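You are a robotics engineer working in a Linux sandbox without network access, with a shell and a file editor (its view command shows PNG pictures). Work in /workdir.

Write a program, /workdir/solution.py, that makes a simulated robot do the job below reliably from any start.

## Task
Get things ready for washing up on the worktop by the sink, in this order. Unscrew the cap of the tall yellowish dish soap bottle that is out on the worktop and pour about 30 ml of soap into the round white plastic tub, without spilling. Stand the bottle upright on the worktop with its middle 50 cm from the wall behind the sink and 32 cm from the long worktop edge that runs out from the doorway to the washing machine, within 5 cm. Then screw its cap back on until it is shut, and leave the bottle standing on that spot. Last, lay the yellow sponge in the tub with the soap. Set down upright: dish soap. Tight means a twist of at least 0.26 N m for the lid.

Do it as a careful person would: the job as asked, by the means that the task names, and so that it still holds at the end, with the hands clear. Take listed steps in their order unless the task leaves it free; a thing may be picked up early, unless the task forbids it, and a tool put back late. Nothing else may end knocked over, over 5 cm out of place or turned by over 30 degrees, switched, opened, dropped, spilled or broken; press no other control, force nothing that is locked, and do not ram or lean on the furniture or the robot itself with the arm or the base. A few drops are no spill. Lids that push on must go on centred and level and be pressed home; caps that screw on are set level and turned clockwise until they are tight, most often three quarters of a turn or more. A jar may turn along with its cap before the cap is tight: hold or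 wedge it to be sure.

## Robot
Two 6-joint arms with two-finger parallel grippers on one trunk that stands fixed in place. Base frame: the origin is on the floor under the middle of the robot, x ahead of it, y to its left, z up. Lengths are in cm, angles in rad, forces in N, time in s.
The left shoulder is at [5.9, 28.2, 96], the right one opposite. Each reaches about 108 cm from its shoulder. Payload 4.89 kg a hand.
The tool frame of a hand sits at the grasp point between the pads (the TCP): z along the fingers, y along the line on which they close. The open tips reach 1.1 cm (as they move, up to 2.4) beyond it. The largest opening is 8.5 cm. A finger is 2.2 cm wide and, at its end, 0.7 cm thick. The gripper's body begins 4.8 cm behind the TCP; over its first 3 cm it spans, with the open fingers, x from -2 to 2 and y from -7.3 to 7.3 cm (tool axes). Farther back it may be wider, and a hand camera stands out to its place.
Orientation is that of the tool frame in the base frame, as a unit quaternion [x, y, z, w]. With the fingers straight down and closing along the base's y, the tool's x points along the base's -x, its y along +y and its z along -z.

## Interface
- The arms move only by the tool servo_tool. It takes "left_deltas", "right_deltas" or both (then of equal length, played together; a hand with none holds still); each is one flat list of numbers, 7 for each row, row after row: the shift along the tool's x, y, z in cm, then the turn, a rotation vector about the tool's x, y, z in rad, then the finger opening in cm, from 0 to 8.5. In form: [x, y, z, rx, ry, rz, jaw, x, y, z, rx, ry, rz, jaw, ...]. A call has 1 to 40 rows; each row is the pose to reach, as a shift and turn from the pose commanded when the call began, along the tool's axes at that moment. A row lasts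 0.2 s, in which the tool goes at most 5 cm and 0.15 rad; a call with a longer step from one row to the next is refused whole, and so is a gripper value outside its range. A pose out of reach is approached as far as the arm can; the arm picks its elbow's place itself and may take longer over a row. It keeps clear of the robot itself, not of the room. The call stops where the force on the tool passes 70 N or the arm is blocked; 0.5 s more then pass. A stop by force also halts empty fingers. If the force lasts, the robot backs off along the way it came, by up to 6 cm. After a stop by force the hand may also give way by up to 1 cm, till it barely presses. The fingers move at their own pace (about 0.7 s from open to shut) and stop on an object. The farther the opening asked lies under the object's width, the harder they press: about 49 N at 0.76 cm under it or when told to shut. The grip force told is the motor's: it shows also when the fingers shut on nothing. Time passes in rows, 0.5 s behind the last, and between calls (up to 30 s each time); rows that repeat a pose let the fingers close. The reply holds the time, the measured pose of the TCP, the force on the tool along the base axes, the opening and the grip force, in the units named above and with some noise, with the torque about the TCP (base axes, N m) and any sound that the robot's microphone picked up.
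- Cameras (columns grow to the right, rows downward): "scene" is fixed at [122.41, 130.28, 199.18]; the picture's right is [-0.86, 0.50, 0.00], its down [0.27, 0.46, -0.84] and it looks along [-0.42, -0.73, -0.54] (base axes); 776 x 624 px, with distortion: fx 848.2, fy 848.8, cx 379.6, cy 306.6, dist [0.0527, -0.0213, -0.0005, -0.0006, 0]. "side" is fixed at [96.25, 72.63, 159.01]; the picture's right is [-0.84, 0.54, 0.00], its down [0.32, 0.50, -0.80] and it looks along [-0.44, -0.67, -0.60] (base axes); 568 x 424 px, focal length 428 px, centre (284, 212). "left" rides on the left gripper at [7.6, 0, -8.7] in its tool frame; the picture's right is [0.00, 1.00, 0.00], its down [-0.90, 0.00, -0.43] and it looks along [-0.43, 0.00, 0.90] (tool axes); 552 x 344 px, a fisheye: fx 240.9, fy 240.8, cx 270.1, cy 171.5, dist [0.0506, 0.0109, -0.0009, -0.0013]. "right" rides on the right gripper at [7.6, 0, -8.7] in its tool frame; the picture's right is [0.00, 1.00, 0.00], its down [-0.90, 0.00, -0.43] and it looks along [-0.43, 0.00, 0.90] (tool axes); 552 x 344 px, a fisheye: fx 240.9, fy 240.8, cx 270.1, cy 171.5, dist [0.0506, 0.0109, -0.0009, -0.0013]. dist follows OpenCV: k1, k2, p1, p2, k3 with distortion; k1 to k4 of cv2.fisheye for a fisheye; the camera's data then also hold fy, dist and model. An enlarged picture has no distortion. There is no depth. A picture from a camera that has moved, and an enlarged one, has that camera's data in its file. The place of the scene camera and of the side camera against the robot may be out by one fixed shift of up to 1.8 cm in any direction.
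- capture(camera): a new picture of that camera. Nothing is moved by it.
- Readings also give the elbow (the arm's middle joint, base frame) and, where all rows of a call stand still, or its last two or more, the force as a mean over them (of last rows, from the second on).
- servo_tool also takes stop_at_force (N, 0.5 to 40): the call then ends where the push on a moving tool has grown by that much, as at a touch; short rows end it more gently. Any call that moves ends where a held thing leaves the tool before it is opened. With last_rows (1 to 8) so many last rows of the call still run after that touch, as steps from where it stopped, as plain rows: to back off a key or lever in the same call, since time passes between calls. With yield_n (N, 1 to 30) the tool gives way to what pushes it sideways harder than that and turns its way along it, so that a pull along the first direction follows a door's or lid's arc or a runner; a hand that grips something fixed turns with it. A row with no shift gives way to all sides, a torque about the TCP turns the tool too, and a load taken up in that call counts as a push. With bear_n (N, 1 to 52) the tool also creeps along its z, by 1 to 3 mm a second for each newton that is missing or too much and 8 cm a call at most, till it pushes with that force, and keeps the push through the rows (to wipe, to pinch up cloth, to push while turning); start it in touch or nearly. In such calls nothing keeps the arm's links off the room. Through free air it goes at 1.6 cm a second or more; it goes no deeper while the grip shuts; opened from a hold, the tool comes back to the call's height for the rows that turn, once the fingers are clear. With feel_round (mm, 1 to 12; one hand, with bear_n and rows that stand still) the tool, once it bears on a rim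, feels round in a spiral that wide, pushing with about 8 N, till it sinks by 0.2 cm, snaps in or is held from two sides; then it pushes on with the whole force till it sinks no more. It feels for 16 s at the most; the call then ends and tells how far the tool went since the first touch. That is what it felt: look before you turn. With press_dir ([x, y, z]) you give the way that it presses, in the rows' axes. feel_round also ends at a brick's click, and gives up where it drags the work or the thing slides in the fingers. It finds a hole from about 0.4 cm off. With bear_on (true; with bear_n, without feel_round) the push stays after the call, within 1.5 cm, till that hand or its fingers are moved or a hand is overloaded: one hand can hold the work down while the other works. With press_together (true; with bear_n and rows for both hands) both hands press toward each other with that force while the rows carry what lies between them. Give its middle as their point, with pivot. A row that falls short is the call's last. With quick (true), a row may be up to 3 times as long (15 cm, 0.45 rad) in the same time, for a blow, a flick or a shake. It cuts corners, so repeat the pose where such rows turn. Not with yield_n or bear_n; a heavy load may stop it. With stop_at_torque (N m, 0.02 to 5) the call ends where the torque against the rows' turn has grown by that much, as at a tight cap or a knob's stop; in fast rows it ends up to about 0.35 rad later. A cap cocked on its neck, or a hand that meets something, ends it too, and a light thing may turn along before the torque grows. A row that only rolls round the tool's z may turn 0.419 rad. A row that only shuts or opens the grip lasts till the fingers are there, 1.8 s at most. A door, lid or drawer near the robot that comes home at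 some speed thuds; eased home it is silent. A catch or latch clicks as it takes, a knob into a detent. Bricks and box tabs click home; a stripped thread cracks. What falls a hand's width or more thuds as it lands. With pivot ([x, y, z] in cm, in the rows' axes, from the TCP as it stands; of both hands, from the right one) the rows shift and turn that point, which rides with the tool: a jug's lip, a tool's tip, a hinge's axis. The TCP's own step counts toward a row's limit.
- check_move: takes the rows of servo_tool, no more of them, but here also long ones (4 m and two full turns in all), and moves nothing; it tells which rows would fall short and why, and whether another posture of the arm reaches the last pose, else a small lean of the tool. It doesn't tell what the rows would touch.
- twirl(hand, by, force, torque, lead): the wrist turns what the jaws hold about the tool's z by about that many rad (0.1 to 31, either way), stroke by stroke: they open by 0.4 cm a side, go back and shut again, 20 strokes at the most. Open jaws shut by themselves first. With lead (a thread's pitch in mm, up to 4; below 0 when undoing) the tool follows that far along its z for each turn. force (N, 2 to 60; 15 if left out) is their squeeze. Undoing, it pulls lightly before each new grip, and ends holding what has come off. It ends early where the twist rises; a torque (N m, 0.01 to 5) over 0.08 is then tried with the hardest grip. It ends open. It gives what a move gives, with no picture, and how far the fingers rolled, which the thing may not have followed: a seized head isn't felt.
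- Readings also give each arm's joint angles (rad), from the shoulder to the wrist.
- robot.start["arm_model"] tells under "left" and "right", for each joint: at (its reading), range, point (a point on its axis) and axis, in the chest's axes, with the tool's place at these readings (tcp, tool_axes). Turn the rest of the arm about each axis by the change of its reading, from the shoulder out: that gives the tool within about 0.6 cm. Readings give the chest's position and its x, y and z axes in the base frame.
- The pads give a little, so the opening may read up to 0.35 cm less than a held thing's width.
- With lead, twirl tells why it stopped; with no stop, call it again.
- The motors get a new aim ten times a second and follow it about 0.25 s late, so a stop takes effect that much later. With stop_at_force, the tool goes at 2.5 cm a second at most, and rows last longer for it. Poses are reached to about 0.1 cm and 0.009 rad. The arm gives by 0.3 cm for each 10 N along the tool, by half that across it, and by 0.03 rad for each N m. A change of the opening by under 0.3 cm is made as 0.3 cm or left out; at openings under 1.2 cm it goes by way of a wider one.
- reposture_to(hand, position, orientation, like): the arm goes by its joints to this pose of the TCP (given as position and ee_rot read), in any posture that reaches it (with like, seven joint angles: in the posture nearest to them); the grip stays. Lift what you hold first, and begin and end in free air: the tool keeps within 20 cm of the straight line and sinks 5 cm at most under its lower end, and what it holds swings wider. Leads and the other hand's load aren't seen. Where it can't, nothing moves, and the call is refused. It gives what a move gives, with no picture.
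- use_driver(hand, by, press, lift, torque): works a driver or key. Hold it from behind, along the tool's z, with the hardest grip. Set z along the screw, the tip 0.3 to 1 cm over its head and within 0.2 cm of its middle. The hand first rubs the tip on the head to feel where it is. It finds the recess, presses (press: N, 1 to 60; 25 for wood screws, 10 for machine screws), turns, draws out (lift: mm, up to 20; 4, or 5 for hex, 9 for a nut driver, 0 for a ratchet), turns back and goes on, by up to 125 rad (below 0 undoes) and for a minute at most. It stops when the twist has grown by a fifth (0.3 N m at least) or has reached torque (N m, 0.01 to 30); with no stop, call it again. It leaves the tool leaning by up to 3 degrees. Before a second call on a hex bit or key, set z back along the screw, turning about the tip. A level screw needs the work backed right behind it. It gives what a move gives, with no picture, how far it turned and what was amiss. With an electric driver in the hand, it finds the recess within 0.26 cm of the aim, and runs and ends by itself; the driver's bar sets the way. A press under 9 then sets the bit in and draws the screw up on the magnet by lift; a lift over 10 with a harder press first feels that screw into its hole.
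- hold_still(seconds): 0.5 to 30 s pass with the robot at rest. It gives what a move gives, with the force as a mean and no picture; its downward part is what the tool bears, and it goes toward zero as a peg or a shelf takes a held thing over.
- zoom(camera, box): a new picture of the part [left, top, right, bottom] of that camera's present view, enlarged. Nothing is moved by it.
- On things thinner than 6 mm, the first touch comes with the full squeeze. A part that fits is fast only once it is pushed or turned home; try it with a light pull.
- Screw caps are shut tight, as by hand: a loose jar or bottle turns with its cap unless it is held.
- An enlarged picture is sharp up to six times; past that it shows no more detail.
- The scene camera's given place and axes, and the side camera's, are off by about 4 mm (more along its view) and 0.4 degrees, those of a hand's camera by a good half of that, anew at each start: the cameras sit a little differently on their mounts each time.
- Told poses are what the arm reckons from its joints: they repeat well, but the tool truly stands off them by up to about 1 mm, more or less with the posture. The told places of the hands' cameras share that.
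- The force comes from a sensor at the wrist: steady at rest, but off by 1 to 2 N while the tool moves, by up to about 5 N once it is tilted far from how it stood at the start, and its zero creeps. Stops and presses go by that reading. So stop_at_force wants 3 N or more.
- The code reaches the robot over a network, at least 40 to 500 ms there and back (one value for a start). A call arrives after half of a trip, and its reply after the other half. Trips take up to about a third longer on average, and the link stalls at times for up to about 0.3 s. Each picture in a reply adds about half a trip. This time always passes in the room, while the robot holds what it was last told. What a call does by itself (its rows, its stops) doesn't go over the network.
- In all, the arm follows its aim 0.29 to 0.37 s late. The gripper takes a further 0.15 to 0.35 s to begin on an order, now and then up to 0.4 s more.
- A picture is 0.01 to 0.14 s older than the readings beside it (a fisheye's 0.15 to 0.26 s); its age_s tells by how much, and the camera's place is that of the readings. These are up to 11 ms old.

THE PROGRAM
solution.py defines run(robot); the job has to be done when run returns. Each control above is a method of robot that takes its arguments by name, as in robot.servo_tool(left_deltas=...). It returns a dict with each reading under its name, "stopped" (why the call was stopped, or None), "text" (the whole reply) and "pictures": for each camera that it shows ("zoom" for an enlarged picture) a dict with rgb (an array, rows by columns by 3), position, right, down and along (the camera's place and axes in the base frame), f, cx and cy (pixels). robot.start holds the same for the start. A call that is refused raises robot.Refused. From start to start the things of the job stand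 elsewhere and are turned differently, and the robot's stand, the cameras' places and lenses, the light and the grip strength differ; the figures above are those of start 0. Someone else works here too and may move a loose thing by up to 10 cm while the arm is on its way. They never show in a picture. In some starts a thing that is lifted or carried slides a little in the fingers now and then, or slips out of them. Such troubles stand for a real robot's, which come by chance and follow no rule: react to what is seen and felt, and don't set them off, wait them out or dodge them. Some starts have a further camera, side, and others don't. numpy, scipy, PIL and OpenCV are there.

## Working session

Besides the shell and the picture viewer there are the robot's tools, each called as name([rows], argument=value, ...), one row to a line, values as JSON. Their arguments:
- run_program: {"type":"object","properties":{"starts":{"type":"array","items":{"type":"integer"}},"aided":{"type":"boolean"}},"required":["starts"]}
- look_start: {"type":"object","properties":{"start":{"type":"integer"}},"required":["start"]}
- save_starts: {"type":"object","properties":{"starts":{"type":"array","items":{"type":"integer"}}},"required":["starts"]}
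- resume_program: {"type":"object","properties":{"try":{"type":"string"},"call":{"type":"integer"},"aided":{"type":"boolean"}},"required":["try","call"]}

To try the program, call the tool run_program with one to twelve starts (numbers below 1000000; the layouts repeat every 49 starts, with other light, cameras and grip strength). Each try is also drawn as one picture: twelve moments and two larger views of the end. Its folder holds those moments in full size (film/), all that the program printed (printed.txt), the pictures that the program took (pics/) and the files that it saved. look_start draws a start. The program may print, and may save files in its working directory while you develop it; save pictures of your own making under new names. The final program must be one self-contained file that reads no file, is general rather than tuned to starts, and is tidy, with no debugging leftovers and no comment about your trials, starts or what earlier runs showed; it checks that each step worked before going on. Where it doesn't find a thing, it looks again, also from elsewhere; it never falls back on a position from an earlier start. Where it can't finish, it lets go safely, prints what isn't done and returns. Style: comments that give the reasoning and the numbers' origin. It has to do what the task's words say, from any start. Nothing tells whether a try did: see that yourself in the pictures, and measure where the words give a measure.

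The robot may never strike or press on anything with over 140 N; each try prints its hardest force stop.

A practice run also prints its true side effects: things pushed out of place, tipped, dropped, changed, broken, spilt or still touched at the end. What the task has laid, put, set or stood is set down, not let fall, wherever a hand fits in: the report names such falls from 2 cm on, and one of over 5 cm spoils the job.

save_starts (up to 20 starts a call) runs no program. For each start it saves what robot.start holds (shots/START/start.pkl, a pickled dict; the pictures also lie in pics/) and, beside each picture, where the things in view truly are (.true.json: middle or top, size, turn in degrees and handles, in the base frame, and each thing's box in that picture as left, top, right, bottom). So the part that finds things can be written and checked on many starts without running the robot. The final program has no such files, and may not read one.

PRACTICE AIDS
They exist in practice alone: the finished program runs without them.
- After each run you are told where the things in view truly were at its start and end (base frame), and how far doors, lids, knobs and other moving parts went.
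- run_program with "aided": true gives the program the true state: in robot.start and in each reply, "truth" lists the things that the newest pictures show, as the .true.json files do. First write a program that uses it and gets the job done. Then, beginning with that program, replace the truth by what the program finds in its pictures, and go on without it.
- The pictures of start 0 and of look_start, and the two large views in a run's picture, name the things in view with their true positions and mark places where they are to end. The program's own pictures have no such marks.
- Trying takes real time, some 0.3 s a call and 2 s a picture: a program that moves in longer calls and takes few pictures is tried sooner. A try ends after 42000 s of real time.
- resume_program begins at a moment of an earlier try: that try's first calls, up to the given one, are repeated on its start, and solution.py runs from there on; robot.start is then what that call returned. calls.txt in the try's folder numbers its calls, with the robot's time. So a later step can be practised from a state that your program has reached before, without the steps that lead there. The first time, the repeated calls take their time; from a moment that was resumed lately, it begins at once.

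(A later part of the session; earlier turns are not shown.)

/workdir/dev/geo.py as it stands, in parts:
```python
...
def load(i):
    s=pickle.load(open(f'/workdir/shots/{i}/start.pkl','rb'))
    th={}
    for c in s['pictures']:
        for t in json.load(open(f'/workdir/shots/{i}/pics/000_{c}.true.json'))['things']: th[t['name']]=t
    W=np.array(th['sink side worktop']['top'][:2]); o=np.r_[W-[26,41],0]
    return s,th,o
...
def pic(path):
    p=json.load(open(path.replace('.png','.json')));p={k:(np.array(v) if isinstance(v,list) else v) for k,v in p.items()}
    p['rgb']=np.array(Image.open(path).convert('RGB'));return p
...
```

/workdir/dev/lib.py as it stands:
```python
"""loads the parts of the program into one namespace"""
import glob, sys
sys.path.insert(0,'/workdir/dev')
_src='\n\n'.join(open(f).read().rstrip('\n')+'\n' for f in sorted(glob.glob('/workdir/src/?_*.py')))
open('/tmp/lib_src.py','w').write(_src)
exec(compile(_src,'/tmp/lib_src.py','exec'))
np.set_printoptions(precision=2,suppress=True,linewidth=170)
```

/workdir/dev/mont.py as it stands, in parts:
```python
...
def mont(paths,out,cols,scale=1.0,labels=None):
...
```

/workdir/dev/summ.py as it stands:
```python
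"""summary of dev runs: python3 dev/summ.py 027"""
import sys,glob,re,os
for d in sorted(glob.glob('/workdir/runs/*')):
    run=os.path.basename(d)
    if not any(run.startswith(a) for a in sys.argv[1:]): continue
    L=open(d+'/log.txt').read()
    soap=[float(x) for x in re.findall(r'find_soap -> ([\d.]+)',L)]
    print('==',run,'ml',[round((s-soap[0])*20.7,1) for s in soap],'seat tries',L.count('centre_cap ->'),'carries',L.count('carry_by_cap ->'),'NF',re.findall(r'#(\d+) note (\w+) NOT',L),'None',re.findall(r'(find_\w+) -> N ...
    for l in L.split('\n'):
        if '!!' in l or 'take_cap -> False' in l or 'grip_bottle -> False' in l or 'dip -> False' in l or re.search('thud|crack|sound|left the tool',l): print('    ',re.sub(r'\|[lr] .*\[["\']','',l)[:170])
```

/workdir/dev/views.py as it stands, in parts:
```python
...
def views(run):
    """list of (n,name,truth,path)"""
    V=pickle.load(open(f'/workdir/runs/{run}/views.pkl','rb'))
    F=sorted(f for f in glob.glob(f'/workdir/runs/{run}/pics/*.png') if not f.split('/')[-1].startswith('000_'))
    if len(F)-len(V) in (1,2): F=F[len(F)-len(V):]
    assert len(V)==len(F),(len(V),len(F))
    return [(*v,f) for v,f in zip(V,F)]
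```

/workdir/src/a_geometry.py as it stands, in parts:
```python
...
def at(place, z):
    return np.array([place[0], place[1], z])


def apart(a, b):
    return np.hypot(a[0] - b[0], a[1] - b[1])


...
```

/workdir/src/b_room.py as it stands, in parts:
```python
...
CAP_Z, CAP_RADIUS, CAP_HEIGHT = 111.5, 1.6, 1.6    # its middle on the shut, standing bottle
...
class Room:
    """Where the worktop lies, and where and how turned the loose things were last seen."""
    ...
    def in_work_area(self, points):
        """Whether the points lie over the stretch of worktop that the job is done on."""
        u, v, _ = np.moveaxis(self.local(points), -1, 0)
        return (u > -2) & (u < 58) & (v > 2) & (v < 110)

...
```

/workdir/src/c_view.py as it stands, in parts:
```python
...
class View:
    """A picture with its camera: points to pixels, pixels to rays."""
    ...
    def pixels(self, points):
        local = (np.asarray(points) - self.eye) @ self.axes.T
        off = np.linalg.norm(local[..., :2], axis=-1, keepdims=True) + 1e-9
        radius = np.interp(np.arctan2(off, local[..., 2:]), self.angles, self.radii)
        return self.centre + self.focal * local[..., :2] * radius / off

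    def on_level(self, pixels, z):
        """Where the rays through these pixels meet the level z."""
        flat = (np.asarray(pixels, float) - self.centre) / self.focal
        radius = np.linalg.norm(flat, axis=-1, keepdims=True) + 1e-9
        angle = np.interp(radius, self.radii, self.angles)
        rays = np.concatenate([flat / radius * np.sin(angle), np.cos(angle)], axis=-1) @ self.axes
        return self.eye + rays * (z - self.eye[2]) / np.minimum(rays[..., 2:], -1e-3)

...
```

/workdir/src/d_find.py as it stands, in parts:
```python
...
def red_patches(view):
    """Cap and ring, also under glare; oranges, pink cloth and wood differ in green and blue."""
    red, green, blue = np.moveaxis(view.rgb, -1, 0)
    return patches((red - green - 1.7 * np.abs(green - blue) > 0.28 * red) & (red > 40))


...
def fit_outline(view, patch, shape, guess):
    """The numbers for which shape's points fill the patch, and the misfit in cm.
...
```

```bash
cd /workdir; ls runs/038_start369/pics | tr '\n' ' '; echo; sed -n '/unscrew -> /,/pour -> None/p' runs/038_start369/log.txt | cut -c1-200; cat dev/views.py dev/mont.py dev/t_soapview.py
```

```text
000_left.json 000_left.png 000_right.json 000_right.png 000_scene.json 000_scene.png 000_side.json 000_side.png 009_left.json 009_left.png 010_zoom.json 010_zoom.png 011_zoom.json 011_zoom.png 012_zoom.json 012_zoom.png 015_zoom.json 015_zoom.png 016_zoom.json 016_zoom.png 020_zoom.json 020_zoom.png 022_zoom.json 022_zoom.png 026_zoom.json 026_zoom.png 029_zoom.json 029_zoom.png 066_zoom.json 066_zoom.png 074_zoom.json 074_zoom.png 075_zoom.json 075_zoom.png 079_right.json 079_right.png 084_zoom.json 084_zoom.png 085_zoom.json 085_zoom.png 090_right.json 090_right.png 095_zoom.json 095_zoom.png 096_zoom.json 096_zoom.png 099_zoom.json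 099_zoom.png 108_zoom.json 108_zoom.png 111_zoom.json 111_zoom.png 118_zoom.json 118_zoom.png 120_zoom.json 120_zoom.png 146_left.json 146_left.png 147_zoom.json 147_zoom.png 149_zoom.json 149_zoom.png 151_left.json 151_left.png 152_zoom.json 152_zoom.png 153_zoom.json 153_zoom.png 155_zoom.json 155_zoom.png 162_zoom.json 162_zoom.png 163_left.json 163_left.png 173_zoom.json 173_zoom.png 174_left.json 174_left.png 183_zoom.json 183_zoom.png 184_left.json 184_left.png 188_left.json 188_left.png 189_zoom.json 189_zoom.png 190_zoom.json 190_zoom.png 
#49 116s unscrew -> None
   #50 122.4 |l [29.95, 38.07, 127.9] F[0.1, -0.3, -0.1] T[0.04, 0.01, -0.02] w6.47 g0.0 
   #51 123.9 |r [58.13, 27.05, 103.89] F[-1.1, -1.8, 0.3] T[-0.4, 0.07, -0.1] w4.23 g41.0 
   #52 125.8 |r [57.33, 23.1, 106.38] F[-0.9, -1.8, 0.7] T[-0.45, 0.09, -0.06] w4.23 g41.5 
#52 126s lift_bottle -> None
#52 126s plan_pour -> (array([71.42,  4.93, 97.  ]), np.float64(0.6222925655162728))
   #53 129.1 |r [60.97, 10.8, 110.68] F[-1.6, -1.9, 0.5] T[-0.22, 0.34, 0.13] w4.23 g41.3 
   #54 130.8 |l [29.96, 38.08, 127.89] F[0.1, -0.5, -0.1] T[0.07, 0.02, -0.03] w6.47 g0.0 |r [61.01, 10.72, 110.63] F[-1.7, -2.0, 0.9] T[-0.24, 0.38, 0.13] w4.23 g41.4 
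      find_round -> [ 60.49  10.24 119.14] [-0.  -0.9]
#55 131s see_bottle -> None
      find_soap -> 10.659999999999911
#56 131s gauge -> 220.66199999999816
   #57 152.4 |r [61.69, 11.02, 109.93] F[-1.4, -2.5, -0.3] T[-0.14, 0.25, 0.22] w4.23 g41.0 
   #58 155.3 |r [61.32, 11.42, 105.94] F[-1.9, -2.2, 0.3] T[-0.35, 0.21, 0.09] w4.23 g41.3 
   #59 note tub [71.81  4.43 97.  ] [0. 0. 1.]
   #60 162.4 |r [65.41, 14.39, 105.97] F[-1.0, -2.6, 0.1] T[-0.31, 0.18, 0.2] w4.23 g40.4 
   #61 166.2 |r [61.71, 11.01, 109.91] F[-2.0, -1.9, 0.3] T[-0.19, 0.27, 0.1] w4.23 g41.1 
#61 166s dip -> True
   #62 167.9 |l [29.96, 38.07, 127.9] F[0.2, -0.1, 0.1] T[0.01, 0.03, -0.02] w6.47 g0.0 |r [61.71, 11.01, 109.98] F[-1.6, -2.0, 0.4] T[-0.18, 0.29, 0.14] w4.23 g41.1 
      find_round -> [ 61.43  10.87 118.51] [-0.1  0. ]
#63 168s see_bottle -> None
      find_soap -> 11.879999999999885
#64 168s gauge -> 245.9159999999976
#64 168s lift_bottle -> None
#64 168s plan_pour -> (array([71.42,  4.93, 97.  ]), np.float64(0.6222925655162728))
   #65 174.4 |r [61.37, 10.84, 110.0] F[-1.5, -2.1, 0.0] T[-0.15, 0.26, 0.15] w4.23 g41.0 
   #66 175.5 |r [61.37, 10.86, 109.93] F[-1.5, -2.3, 0.1] T[-0.15, 0.26, 0.18] w4.23 g41.5 
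   #67 178.5 |r [61.06, 11.31, 105.88] F[-1.4, -2.3, 0.7] T[-0.38, 0.24, 0.16] w4.23 g41.2 
   #68 note tub [71.82  4.43 97.  ] [0. 0. 1.]
   #69 184.5 |r [65.08, 14.24, 105.9] F[-1.9, -2.0, 1.2] T[-0.41, 0.28, 0.05] w4.23 g40.7 
   #70 188.2 |r [61.36, 10.85, 109.88] F[-1.7, -2.1, 0.7] T[-0.2, 0.32, 0.15] w4.23 g40.4 
#70 188s dip -> True
   #71 189.9 |l [29.96, 38.08, 127.89] F[0.1, -0.4, 0.2] T[0.06, 0.01, -0.02] w6.47 g0.0 |r [61.36, 10.85, 109.88] F[-2.0, -2.0, 0.3] T[-0.17, 0.27, 0.12] w4.23 g40.4 
      find_round -> [ 61.25  10.98 118.43] [ 0.  -0.6]
#72 190s see_bottle -> None
      find_soap -> 12.779999999999866
#73 190s gauge -> 264.5459999999972
#73 190s pour -> None
import pickle, glob, numpy as np
from geo import pic
def views(run):
    """list of (n,name,truth,path)"""
    V=pickle.load(open(f'/workdir/runs/{run}/views.pkl','rb'))
    F=sorted(f for f in glob.glob(f'/workdir/runs/{run}/pics/*.png') if not f.split('/')[-1].startswith('000_'))
    if len(F)-len(V) in (1,2): F=F[len(F)-len(V):]
    assert len(V)==len(F),(len(V),len(F))
    return [(*v,f) for v,f in zip(V,F)]
import sys
from PIL import Image, ImageDraw
def mont(paths,out,cols,scale=1.0,labels=None):
    ims=[Image.open(p).convert('RGB') if isinstance(p,str) else Image.fromarray(p) for p in paths]
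    w=max(i.width for i in ims);h=max(i.height for i in ims)
    w=int(w*scale);h=int(h*scale)
    rows=(len(ims)+cols-1)//cols
    M=Image.new('RGB',(w*cols,h*rows))
    for k,i in enumerate(ims):
        i=i.resize((int(i.width*scale),int(i.height*scale)),Image.LANCZOS)
        ImageDraw.Draw(i).text((4,4),str(labels[k]) if labels else (paths[k][-40:] if isinstance(paths[k],str) else str(k)),fill=(255,0,255))
        M.paste(i,((k%cols)*w,(k//cols)*h))
    M.save(out)
if __name__=='__main__':
    mont(sys.argv[4:],sys.argv[1],int(sys.argv[2]),float(sys.argv[3]))
import sys,re; sys.path.insert(0,'/workdir/dev')
from lib import *
from views import views; from mont import mont; from geo import pic
ims=[];lab=[]
for r in sys.argv[1:]:
    L=open(f'/workdir/runs/{r}/log.txt').read()
    for m in re.finditer(r'find_round -> \[(.*?)\] \[(.*?)\]\n.*\n\s+find_soap -> (\S+)\n#(\d+)',L):
        v=[v for v in views(r) if v[0]==int(m[4])][0];p=pic(v[3]);V=View(p);im=p['rgb'].copy()
        ring=np.array(m[1].split(),float);l=rad(np.array(m[2].split(),float));ax=np.r_[l,1]
        im=np.clip((im-np.percentile(im,1))*255/(np.percentile(im,99)-np.percentile(im,1)),0,255).astype(np.uint8)
        a=rad(np.linspace(-70,70,9));arc=np.c_[np.cos(a),np.sin(a),0*a]*[*(BODY-.1),0]@turn(UP,bearing([0,0],V.axes[2])).T
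        for q in V.pixels(ring-float(m[3])*ax+arc): cv2.circle(im,tuple(q.astype(int)),2,(255,0,0),-1)
        ims.append(im);lab.append(f'{r} {float(m[3]):.2f}')
mont(ims,'/tmp/m.png',3,0.8,lab)
```

```bash
cd /workdir; sed -n '1,/carry_by_cap/p' runs/038_start371/log.txt | cut -c1-200; ls runs/038_start371/pics | head -40 | tr '\n' ' '
```

```text
   #1 6.7 |l [29.99, 37.99, 127.95] F[-0.3, 0.2, 0.3] T[-0.01, -0.05, -0.01] w8.51 g0.0 
   #2 10.2 |r [23.97, 9.03, 126.03] F[-0.1, 0.9, 0.5] T[-0.09, -0.02, 0.03] w8.51 g0.1 
   #3 13.0 |l [30.02, 37.98, 127.94] F[0.0, 0.0, 0.5] T[0.0, 0.0, -0.02] w8.51 g0.0 |r [27.99, 12.0, 125.97] F[-1.0, -0.7, -3.2] T[0.47, 0.02, -0.09] w8.51 g0.1 
   #4 16.6 |r [37.99, -12.03, 112.11] F[1.0, -2.7, -4.8] T[0.44, -0.53, 0.47] w8.51 g0.0 
   #5 20.3 |l [50.8, 18.1, 132.4] F[-0.5, 2.2, 0.5] T[-0.31, -0.03, -0.12] w8.51 g0.2 
   #6 note bottle NOT FOUND
   #6 note tub [66.85 -2.9  97.  ] [0. 0. 1.]
   #7 note tub [66.85 -2.8  97.  ] [0. 0. 1.]
   #7 note sponge [ 66.03 -31.27  91.28] 1.62
   #8 note sponge [ 64.81 -28.61  93.43] 1.57
   #9 26.8 |l [59.23, 7.73, 120.83] F[0.0, 1.5, 0.0] T[-0.22, -0.01, -0.07] w8.51 g0.0 
   #10 note bottle [ 57.13  -2.28 111.5 ] 2.41
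   #11 note bottle [ 57.88  -1.37 111.5 ] 2.62
#11 27s search -> None
#11 27s survey -> None
   #12 30.0 |l [55.92, 0.32, 118.74] F[0.3, 1.5, -0.2] T[-0.21, 0.05, -0.06] w6.52 g0.0 
   #13 note bottle NOT FOUND
   #14 note bottle NOT FOUND
   #15 34.2 |l [50.79, 18.17, 132.31] F[-0.4, 0.9, -0.2] T[-0.12, -0.06, -0.07] w6.52 g0.1 
   #16 note bottle NOT FOUND
   #17 37.4 |l [59.34, 7.73, 120.76] F[-0.3, 1.0, 0.6] T[-0.13, -0.01, -0.04] w6.52 g0.1 
   #18 note bottle [ 58.72  -1.62 111.5 ] 2.72
   #19 note bottle NOT FOUND
   #20 43.0 |l [47.99, 42.07, 126.55] F[-0.6, 1.1, -0.1] T[-0.15, -0.09, -0.08] w6.52 g0.1 
   #21 note bottle [ 80.07  31.53 111.5 ] 0.0
   #22 note bottle [ 79.9   31.64 111.5 ] 3.11
#22 43s search -> None
   #23 48.4 |l [77.38, 32.19, 118.57] F[-0.7, 1.7, 0.1] T[-0.25, -0.08, -0.09] w6.52 g0.0 
   #24 note bottle [ 79.56  31.8  111.5 ] 3.11
#24 48s hover -> None
   #25 note tub [66.75 -3.1  97.  ] [0. 0. 1.]
#25 48s plan_carry -> (np.float64(-0.5103800667885182), np.float64(0.21657013414719473), array([ 68.95,  32.1 , 111.5 ]))
   #26 52.9 |l [77.27, 33.08, 118.73] F[0.3, 0.7, 0.8] T[-0.1, 0.07, -0.05] w6.52 g0.2 
   #27 note bottle [ 79.51  31.76 111.5 ] 3.07
#27 53s hover -> None
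   #28 56.9 |l [79.01, 32.01, 113.02] F[-0.3, 1.1, 0.4] T[-0.16, -0.03, -0.03] w6.52 g0.0 
   #29 note bottle [ 79.67  31.69 111.5 ] 3.11
   #30 58.7 |l [79.09, 31.94, 113.04] F[-0.5, 0.6, 0.2] T[-0.11, -0.05, 0.0] w6.52 g0.0 
   #31 60.5 |l [79.12, 31.96, 113.06] F[-0.1, 1.5, 1.0] T[-0.13, -0.02, -0.04] w3.11 g44.4 
#31 60s take_cap -> True
   #32 61.9 |l [79.17, 31.96, 114.48] F[0.0, 1.1, -3.5] T[-0.17, -0.01, -0.06] w3.11 g44.3 
   #33 65.4 |l [68.42, 31.93, 114.52] F[0.1, 1.9, -2.7] T[-0.25, 0.03, -0.09] w3.11 g44.4 
   #34 67.9 |l [68.42, 31.92, 113.07] F[-1.0, 1.1, -2.7] T[-0.15, -0.11, -0.07] w3.11 g44.5 |r [37.99, -12.01, 112.1] F[0.3, -3.3, -5.1] T[0.49, -0.59, 0.5] w8.51 g0.0 ["stopped in row 9 (left hand): 
   #35 69.8 |l [68.35, 31.97, 113.08] F[-0.8, 1.1, -0.5] T[-0.15, -0.12, -0.07] w6.52 g0.0 
   #36 71.4 |l [66.31, 31.49, 118.69] F[-0.4, 1.5, -0.6] T[-0.2, -0.06, -0.09] w6.52 g0.0 
#36 71s carry_by_cap -> None
000_left.json 000_left.png 000_right.json 000_right.png 000_scene.json 000_scene.png 000_side.json 000_side.png 009_left.json 009_left.png 010_zoom.json 010_zoom.png 011_zoom.json 011_zoom.png 014_left.json 014_left.png 015_zoom.json 015_zoom.png 017_zoom.json 017_zoom.png 018_left.json 018_left.png 021_left.json 021_left.png 023_left.json 023_left.png 024_zoom.json 024_zoom.png 027_left.json 027_left.png 028_zoom.json 028_zoom.png 031_zoom.json 031_zoom.png 032_zoom.json 032_zoom.png 034_zoom.json 034_zoom.png 037_zoom.json 037_zoom.png 
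```

```bash
cd /workdir; python3 dev/mont.py /tmp/m2.png 3 0.9 runs/038_start371/pics/{009_left,014_left,015_zoom,027_left,028_zoom}.png runs/038_start360/pics/009_left.png runs/038_start373/pics/009_left.png; python3 dev/t_soapview.py 038_start369 038_start367 038_start378
```

```text
(no output)
```

View /tmp/m2.png

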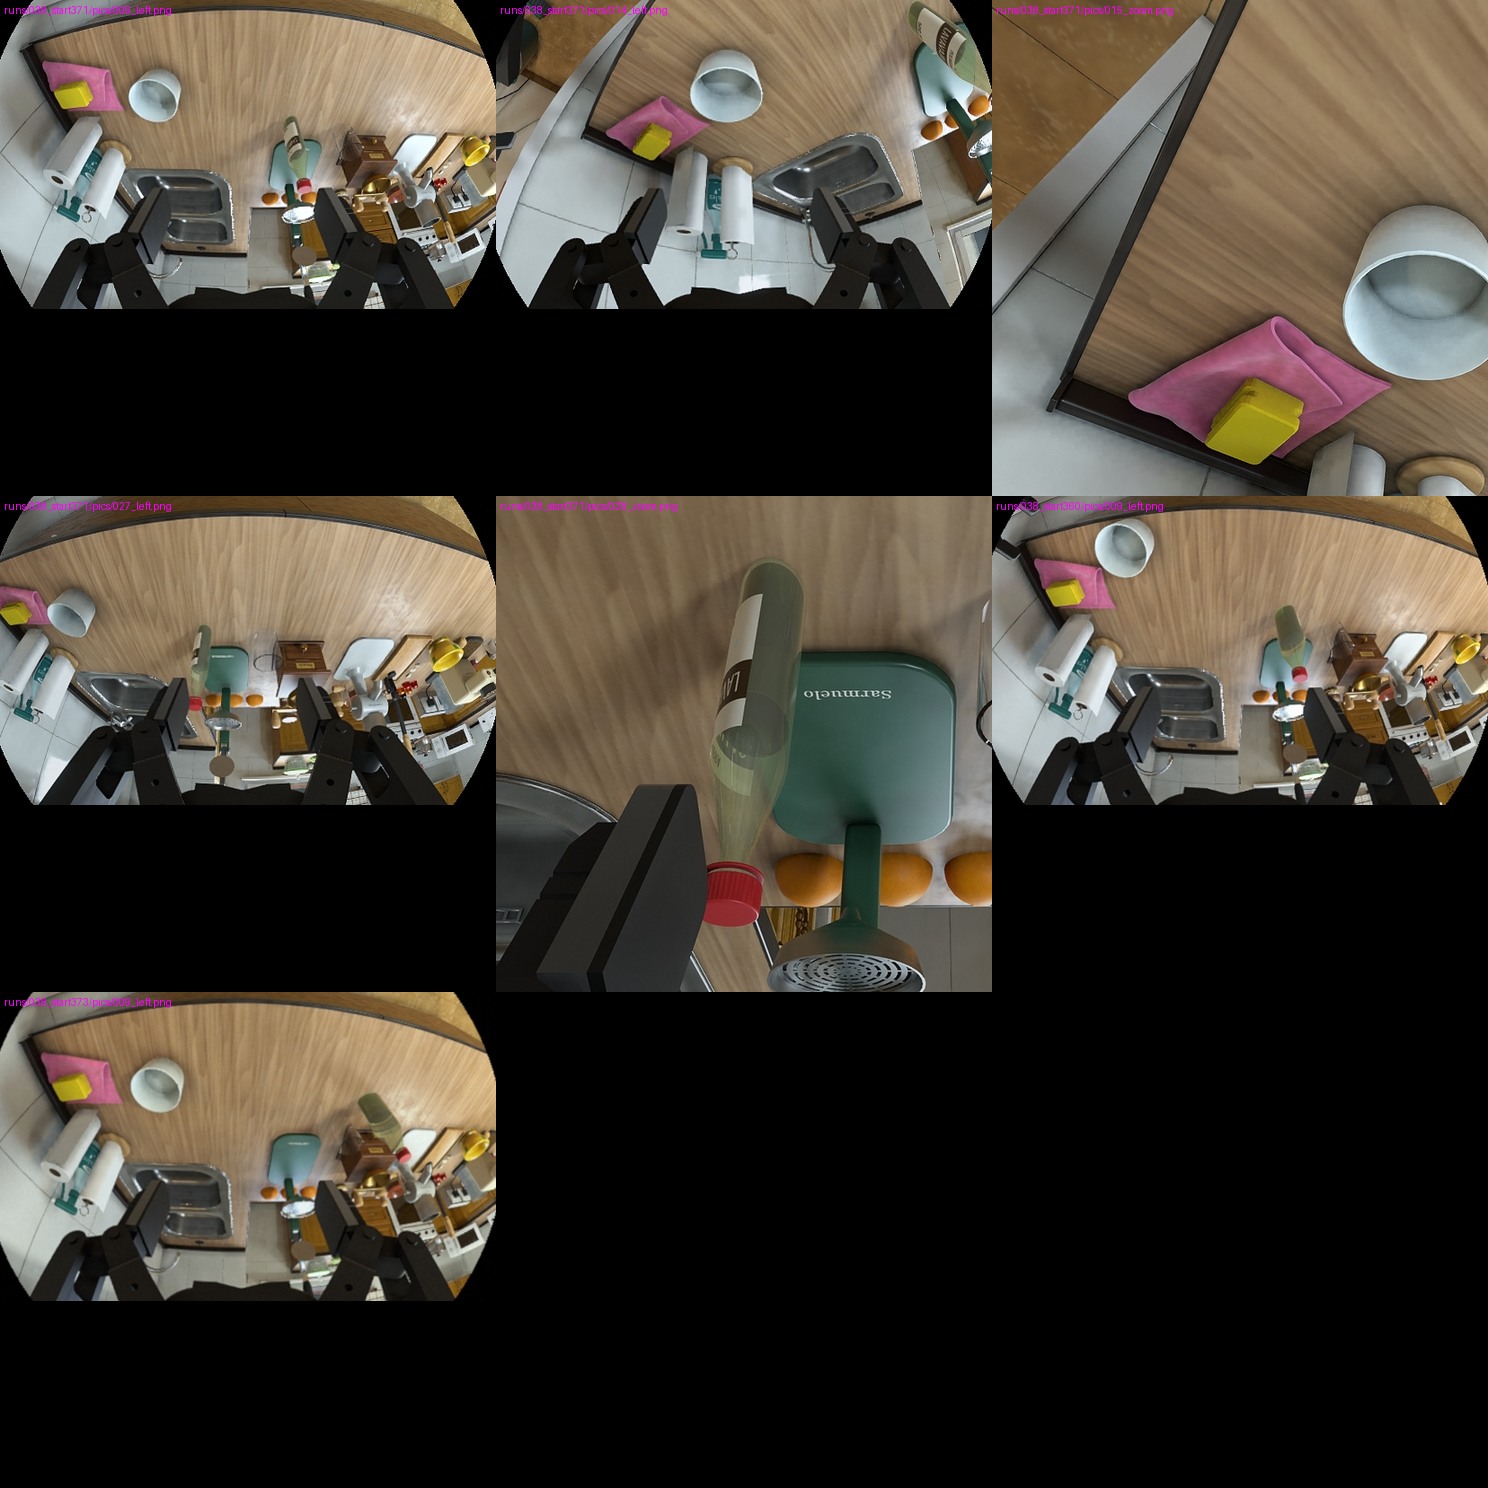

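View /tmp/m.png

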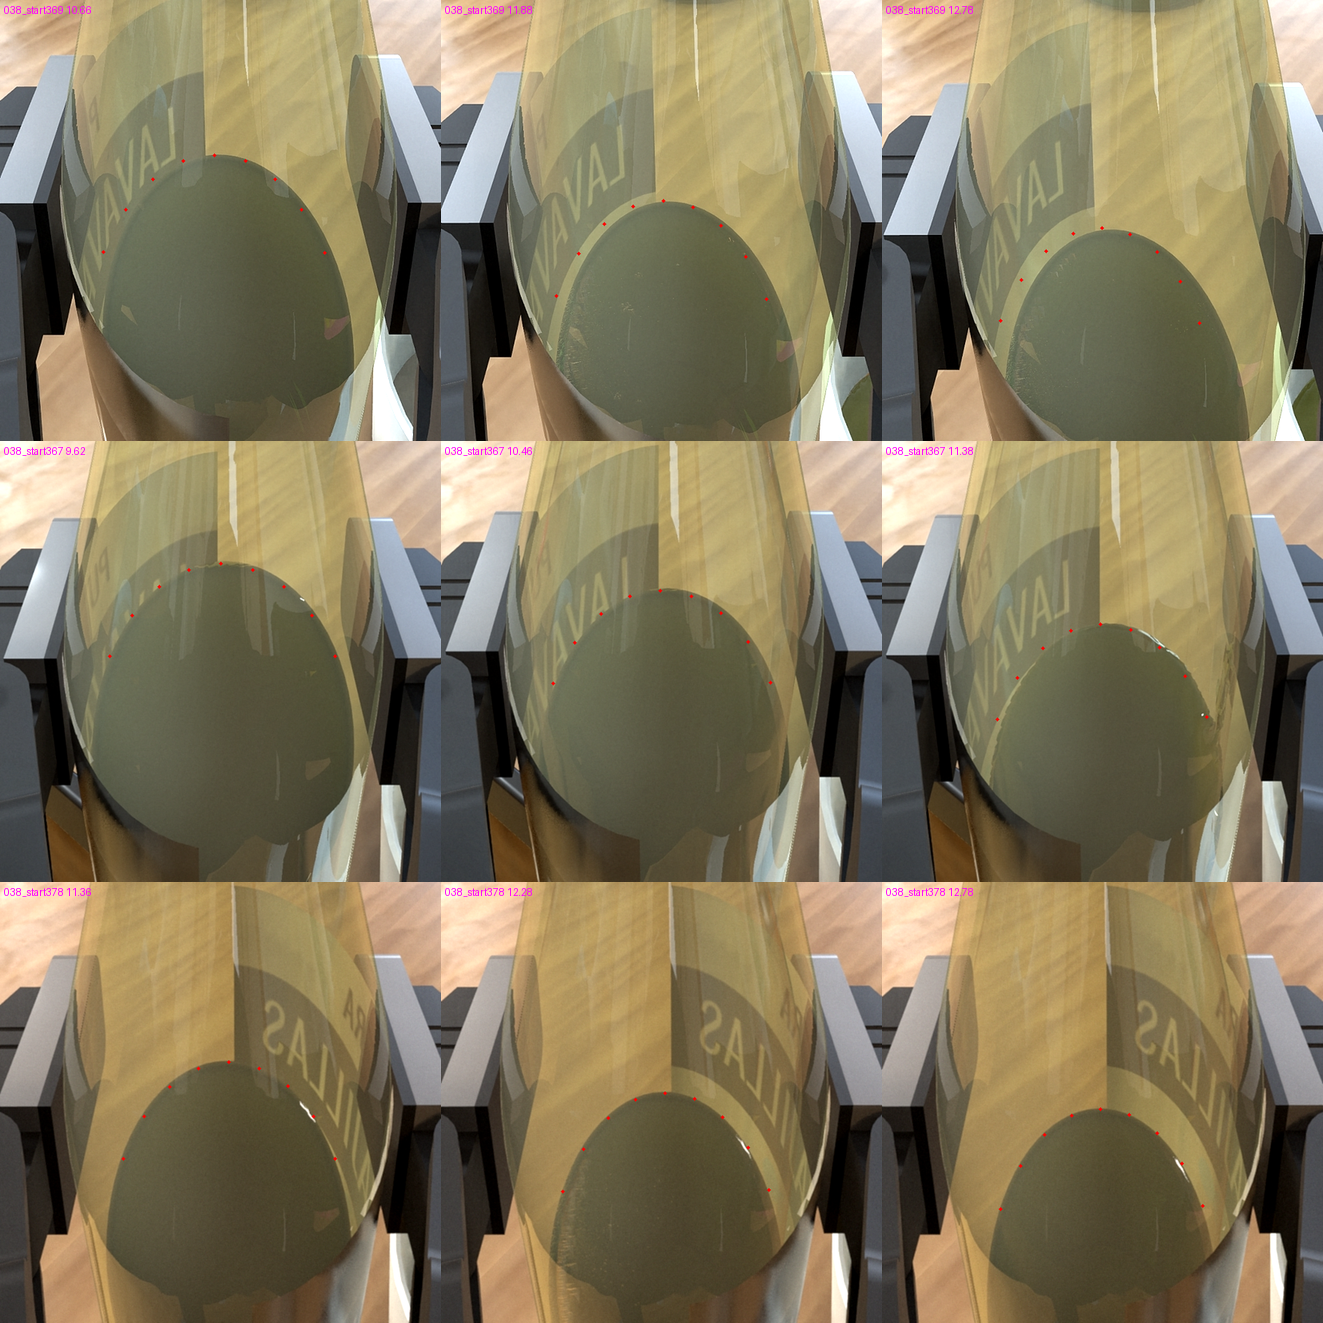

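```bash
cd /workdir; for r in 034 035 036; do python3 dev/summ.py $r | cut -c1-200; done; ls runs/03[4-8]*/pics -d | wc -l; ls shots | wc -l; ls shots/0 shots/0/pics; ls dev
```

```text
== 034_start166 ml [0.0, 17.4, 29.0] seat tries 1 carries 1 NF [('169', 'bottle')] None [] tight ['True'] settle ['True']
== 034_start168 ml [0.0, 18.2, 28.2] seat tries 1 carries 1 NF [('167', 'bottle')] None [] tight ['True'] settle ['True']
== 034_start169 ml [0.0, 19.5, 30.6] seat tries 1 carries 1 NF [('167', 'bottle')] None [] tight ['True'] settle ['True']
== 034_start172 ml [0.0, 19.0, 29.4] seat tries 2 carries 1 NF [('158', 'tub'), ('159', 'tub'), ('177', 'bottle')] None [] tight ['True'] settle ['True']
== 034_start174 ml [0.0, 20.3, 27.7] seat tries 2 carries 1 NF [('6', 'bottle'), ('10', 'bottle'), ('177', 'bottle')] None [] tight ['True'] settle ['True']
== 034_start175 ml [0.0, 17.8, 30.6] seat tries 1 carries 1 NF [('6', 'bottle'), ('10', 'bottle'), ('171', 'bottle')] None [] tight ['True'] settle ['True']
== 034_start176 ml [0.0, 18.2, 27.7] seat tries 4 carries 1 NF [('197', 'bottle')] None [] tight ['True'] settle ['True']
== 034_start177 ml [0.0, 19.5, 29.8] seat tries 1 carries 1 NF [('6', 'bottle'), ('10', 'bottle'), ('171', 'bottle')] None [] tight ['True'] settle ['True']
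== 034_start179 ml [0.0, 18.2, 28.6] seat tries 1 carries 1 NF [] None [] tight ['True'] settle ['True']
== 034_start180 ml [0.0, 19.5, 31.0] seat tries 1 carries 1 NF [('12', 'tub'), ('13', 'tub'), ('170', 'bottle')] None [] tight ['True'] settle ['True']
== 034_start181 ml [0.0, 18.6, 29.8] seat tries 2 carries 1 NF [('171', 'bottle')] None [] tight ['True'] settle ['True']
== 034_start182 ml [0.0, 18.2, 28.6] seat tries 1 carries 1 NF [('167', 'bottle')] None [] tight ['True'] settle ['True']
== 035_start245 ml [0.0, 18.6, 29.0] seat tries 1 carries 1 NF [] None [] tight ['True'] settle ['True']
== 035_start254 ml [0.0, 18.2, 30.6] seat tries 1 carries 0 NF [('153', 'bottle')] None [] tight ['True'] settle ['True']
== 035_start263 ml [0.0, 21.9, 29.0] seat tries 1 carries 0 NF [] None [] tight ['True'] settle ['True']
     #86 192s take_cap -> False
     #92 201s take_cap -> False
== 035_start269 ml [0.0, 19.0, 31.5] seat tries 1 carries 1 NF [('6', 'bottle'), ('10', 'bottle'), ('197', 'bottle')] None [] tight ['True'] settle ['True']
        #107 237.6 stopped in row 23 (left hand): the held thing left the tool; the commanded pose is now the measured one']
     #107 238s seat_cap !! the cap slipped out
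== 035_start270 ml [0.0, 27.3, 28.6] seat tries 1 carries 1 NF [('167', 'bottle')] None [] tight ['True'] settle ['True']
== 035_start271 ml [0.0, 19.5, 31.5] seat tries 1 carries 0 NF [('164', 'bottle')] None [] tight ['True'] settle ['True']
        #89 187.1 stopped in row 6 (left hand): the held thing left the tool; the commanded pose is now the measured one']
     #89 187s seat_cap !! the cap slipped out
== 035_start272 ml [0.0, 19.0, 30.2] seat tries 1 carries 1 NF [('6', 'bottle'), ('10', 'bottle'), ('183', 'bottle')] None [] tight ['True'] settle ['True']
        #107 220.2 stopped in row 4 (left hand): the held thing left the tool; the commanded pose is now the measured one']
     #107 220s seat_cap !! the cap slipped out
== 035_start274 ml [0.0, 17.8, 31.0] seat tries 1 carries 1 NF [] None [] tight ['True'] settle ['True']
== 035_start281 ml [0.0, 17.8, 31.0] seat tries 1 carries 0 NF [] None [] tight ['True'] settle ['True']
        #45 99.1 stopped in row 30 (left hand): the held thing left the tool; the commanded pose is now the measured one']
     #45 99s put_cap_down !! the cap slipped out
     #45 99s take_cap_off !! the cap slipped out
== 035_start282 ml [0.0, 18.2, 28.2] seat tries 1 carries 1 NF [('6', 'bottle'), ('10', 'bottle'), ('12', 'bottle'), ('14', 'bottle'), ('172', 'bottle')] None [] tight ['True'] settle ['True']
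== 035_start283 ml [0.0, 19.5, 29.8] seat tries 1 carries 1 NF [('165', 'bottle')] None [] tight ['True'] settle ['True']
== 035_start284 ml [0.0, 18.2, 36.0] seat tries 1 carries 1 NF [] None [] tight ['True'] settle ['True']
== 036_start295 ml [0.0, 19.0, 30.2] seat tries 1 carries 1 NF [] None [] tight ['True'] settle ['True']
== 036_start296 ml [0.0, 19.0, 28.6] seat tries 1 carries 1 NF [] None [] tight ['True'] settle ['True']
== 036_start297 ml [0.0, 14.1, 33.9] seat tries 1 carries 1 NF [] None [] tight ['True'] settle ['True']
== 036_start298 ml [0.0, 19.9, 29.8] seat tries 1 carries 1 NF [] None [] tight ['True'] settle ['True']
== 036_start299 ml [0.0, 19.0, 29.4] seat tries 1 carries 1 NF [] None [] tight ['True'] settle ['True']
== 036_start300 ml [0.0, 17.8, 31.5] seat tries 1 carries 0 NF [] None [] tight ['True'] settle ['True']
== 036_start301 ml [0.0, 19.0, 32.7] seat tries 1 carries 1 NF [] None [] tight ['True'] settle ['True']
== 036_start302 ml [0.0, 18.6, 29.8] seat tries 2 carries 1 NF [] None [] tight ['True'] settle ['True']
== 036_start304 ml [0.0, 20.3, 29.0] seat tries 1 carries 1 NF [] None [] tight ['True'] settle ['True']
== 036_start305 ml [0.0, 19.9, 30.6] seat tries 1 carries 1 NF [('131', 'tub'), ('137', 'tub')] None [] tight ['True'] settle []
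     #156 332s hover !! there is no room to reach into the tub
     #156 332s hover_over_tub !! there is no room to reach into the tub
     #156 332s settle_sponge !! there is no room to reach into the tub
     #156 332s lay_sponge !! there is no room to reach into the tub
== 036_start306 ml [0.0, 20.3, 27.3] seat tries 1 carries 1 NF [] None [] tight ['True'] settle ['True']
== 036_start307 ml [0.0, 17.4, 30.2] seat tries 2 carries 1 NF [] None [] tight ['True'] settle ['True']
12
40
shots/0:
pics
start.pkl

shots/0/pics:
000_left.json
000_left.png
000_left.true.json
000_right.json
000_right.png
000_right.true.json
000_scene.json
000_scene.png
000_scene.true.json
000_side.json
000_side.png
000_side.true.json
__pycache__
bak
geo.py
h_all.py
h_log.py
h_pour.py
h_resume.py
h_survey.py
kin.py
lib.py
make.py
mk.sh
mock.py
mont.py
overview.py
plan.py
rig.py
summ.py
t_bot2.py
t_bot3.py
t_cap.py
t_cap2.py
t_depth.py
t_far.py
t_far2.py
t_far3.py
t_find2.py
t_grow.py
t_hollow.py
t_lean.py
t_level.py
t_posture.py
t_prof.py
t_puddle.py
t_ring.py
t_ring2.py
t_ring3.py
t_round.py
t_seat.py
t_soap.py
t_soapview.py
t_sponge.py
t_tint.py
t_tub.py
t_tubscore.py
tubset.py
unused.py
views.py
x_bottle.py
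x_dose.py
x_neck.py
x_press.py
x_recover.py
x_settle.py
x_tight.py
x_tumble.py
```

```bash
cd /workdir; cat dev/lib.py dev/geo.py | head -60; cat dev/t_bot3.py; ls -d runs/*/pics | wc -l; ls runs/035_start282/ runs/036_start305; du -sh runs
```

```text
"""loads the parts of the program into one namespace"""
import glob, sys
sys.path.insert(0,'/workdir/dev')
_src='\n\n'.join(open(f).read().rstrip('\n')+'\n' for f in sorted(glob.glob('/workdir/src/?_*.py')))
open('/tmp/lib_src.py','w').write(_src)
exec(compile(_src,'/tmp/lib_src.py','exec'))
np.set_printoptions(precision=2,suppress=True,linewidth=170)
import pickle, json, numpy as np, cv2
def load(i):
    s=pickle.load(open(f'/workdir/shots/{i}/start.pkl','rb'))
    th={}
    for c in s['pictures']:
        for t in json.load(open(f'/workdir/shots/{i}/pics/000_{c}.true.json'))['things']: th[t['name']]=t
    W=np.array(th['sink side worktop']['top'][:2]); o=np.r_[W-[26,41],0]
    return s,th,o
def K(p): return np.array([[p['f'],0,p['cx']],[0,p.get('fy',p['f']),p['cy']],[0,0,1.]])
def Rm(p): return np.array([p['right'],p['down'],p['along']],float)
def rays(p,uv):
    uv=np.asarray(uv,float).reshape(-1,1,2)
    if p.get('model')=='fisheye': n=cv2.fisheye.undistortPoints(uv,K(p),np.array(p['dist'],float))
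    elif 'dist' in p: n=cv2.undistortPoints(uv,K(p),np.array(p['dist'],float))
    else: n=cv2.undistortPoints(uv,K(p),None)
    d=np.c_[n.reshape(-1,2),np.ones(len(uv))]@Rm(p)
    return d/np.linalg.norm(d,axis=1,keepdims=True)
def proj(p,X):
    c=(np.asarray(X,float).reshape(-1,3)-p['position'])@Rm(p).T
    if p.get('model')=='fisheye':
        r=np.hypot(c[:,0],c[:,1]);th=np.arctan2(r,c[:,2]);k=p['dist']
        d=th*(1+k[0]*th**2+k[1]*th**4+k[2]*th**6+k[3]*th**8)/np.maximum(r,1e-9)
        return np.c_[p['cx']+p['f']*d*c[:,0],p['cy']+p['fy']*d*c[:,1]]
    return cv2.projectPoints(c,np.zeros(3),np.zeros(3),K(p),np.array(p.get('dist',[0]*5),float))[0].reshape(-1,2)
def tri(obs):
    A=np.zeros((3,3));b=np.zeros(3);L=[]
    for i,cam,uv in obs:
        s,th,o=load(i);p=s['pictures'][cam];d=rays(p,uv)[0];M=np.eye(3)-np.outer(d,d);A+=M;b+=M@(p['position']-o);L.append((M,p['position']-o))
    X=np.linalg.solve(A,b)
    return np.round(X,1),[round(float(np.linalg.norm(M@(X-c))),1) for M,c in L]
def onz(i,cam,uv,z):
    s,th,o=load(i);p=s['pictures'][cam];d=rays(p,uv)[0]
    return np.round(p['position']+d*(z-p['position'][2])/d[2]-o,1)
from PIL import Image
def pic(path):
    p=json.load(open(path.replace('.png','.json')));p={k:(np.array(v) if isinstance(v,list) else v) for k,v in p.items()}
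    p['rgb']=np.array(Image.open(path).convert('RGB'));return p
def ell(c,a,b,yaw,z,n=90):
    t=np.linspace(0,2*np.pi,n);y=np.radians(yaw)
    return np.c_[c[0]+a*np.cos(t)*np.cos(y)-b*np.sin(t)*np.sin(y),c[1]+a*np.cos(t)*np.sin(y)+b*np.sin(t)*np.cos(y),np.full(n,z)]
def draw(im,uv,col=(0,255,255),s=1):
    cv2.polylines(im,[np.round(((uv+.5)*s-.5)*16).astype(np.int32)],False,col,1,cv2.LINE_AA,4)
import sys,glob,os,re,pickle; sys.path.insert(0,'/workdir/dev')
from lib import *
from views import views; from geo import pic, load
from multiprocessing import Pool
def one(run):
    try: L=open(f'/workdir/runs/{run}/log.txt').read();V=views(run)
    except Exception as e: return []
    st=int(run.split('start')[1])%49;room=Room(load(st)[2],0)
    N={int(m[1]) for m in re.finditer(r'#(\d+) note (sponge|tub)',L)}
    out=[]
    for n,name,_,f in V:
        if n in N and name=='zoom':
            v=View(pic(f));x,m=best_fit(v,room,red_patches(v),CAP_Z,capped_ring,[()])
            if x is not None: out.append((round(m,2),run,n,round(v.focal[0]),room.local(at(x,0))[:2],f))
    return out
runs=[os.path.basename(d) for d in sorted(glob.glob('/workdir/runs/*')) if os.path.basename(d)[:3] in('019','027','028','034','035')]
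R=sorted(sum(Pool(2).map(one,runs),[]),key=lambda r:r[0])
print(len(R));[print(*r) for r in R if r[4][1]<46][:0]
12
runs/035_start282/:
calls.txt
film.png
log.txt
printed.txt
solution.py
views.pkl

runs/036_start305:
calls.txt
film.png
log.txt
printed.txt
solution.py
views.pkl
449M	runs
```

```bash
cd /workdir; cat > dev/t_bot4.py <<'E'
import sys,glob,os,re; sys.path.insert(0,'/workdir/dev')
from lib import *
from views import views; from geo import pic, load; from mont import mont
ims=[];lab=[]
for d in sorted(glob.glob('/workdir/runs/038_*')):
    run=os.path.basename(d);st=int(run.split('start')[1])%49;s,th,o=load(st);room=Room(o,0)
    cap=at(th['dish soap']['centre'],CAP_Z)
    f=views(run)[0][3];p=pic(f);v=View(p);c=v.pixels(cap).astype(int)
    out=[]
    for patch in red_patches(v):
        m=v.on_level(patch.mean(axis=0),CAP_Z)
        if room.in_work_area(m):
            x,mis=fit_outline(v,patch,capped_ring,m[:2]);out.append((len(patch),round(apart(x,cap),1),round(mis,2)))
    r,g,b=np.moveaxis(v.rgb,-1,0);val=(r-g-1.7*np.abs(g-b))/r
    print(run,v.rgb[c[1],c[0]].round(),'val',round(float(np.median(val[c[1]-3:c[1]+4,c[0]-3:c[0]+4])),2),out)
    crop=p['rgb'][c[1]-20:c[1]+20,c[0]-20:c[0]+20];mask=(val>.28)[c[1]-20:c[1]+20,c[0]-20:c[0]+20]
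    big=lambda a:cv2.resize(a,(200,200),interpolation=cv2.INTER_NEAREST)
    ims+=[big(crop),big(crop*mask[...,None].astype(np.uint8))];lab+=[run,'']
mont(ims,'/tmp/m.png',6,1,lab)
E
python3 dev/t_bot4.py
```

```text
038_start359 [199.  76.  85.] val 0.55 [(353, np.float64(0.3), np.float64(0.12)), (178, np.float64(48.2), np.float64(3.02)), (63, np.float64(47.5), np.float64(1.89))]
038_start360 [151.  41.  44.] val 0.7 [(148, np.float64(1.1), np.float64(0.7)), (83, np.float64(45.3), np.float64(1.26)), (66, np.float64(45.0), np.float64(0.8)), (54, np.float64(43.7), np.float64(1.89))]
038_start362 [162.  65.  69.] val 0.56 [(211, np.float64(53.2), np.float64(2.96)), (189, np.float64(0.6), np.float64(0.36)), (115, np.float64(51.2), np.float64(2.87))]
038_start367 [151.  70.  72.] val 0.57 [(231, np.float64(61.4), np.float64(2.32)), (226, np.float64(0.6), np.float64(0.38)), (181, np.float64(57.0), np.float64(3.32))]
038_start369 [178.  53.  63.] val 0.6 [(609, np.float64(0.2), np.float64(0.2))]
038_start371 [177.  84.  91.] val 0.46 [(138, np.float64(0.6), np.float64(0.62))]
038_start373 [100.  24.  19.] val 0.61 [(328, np.float64(63.9), np.float64(2.75)), (164, np.float64(1.6), np.float64(0.62)), (136, np.float64(60.8), np.float64(2.83))]
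038_start374 [217.  83.  83.] val 0.61 [(416, np.float64(45.2), np.float64(5.14)), (401, np.float64(0.6), np.float64(0.39)), (255, np.float64(46.6), np.float64(3.13))]
038_start375 [199.  87.  92.] val 0.52 [(1156, np.float64(42.3), np.float64(5.37)), (290, np.float64(0.5), np.float64(0.21))]
038_start376 [202. 101. 103.] val 0.5 [(265, np.float64(0.7), np.float64(0.42)), (174, np.float64(60.5), np.float64(2.56)), (101, np.float64(59.8), np.float64(2.65))]
038_start377 [212.  87.  94.] val 0.54 [(366, np.float64(0.6), np.float64(0.18)), (157, np.float64(49.8), np.float64(2.56))]
038_start378 [191.  79.  79.] val 0.59 [(709, np.float64(46.5), np.float64(5.29)), (345, np.float64(0.2), np.float64(0.15))]
```

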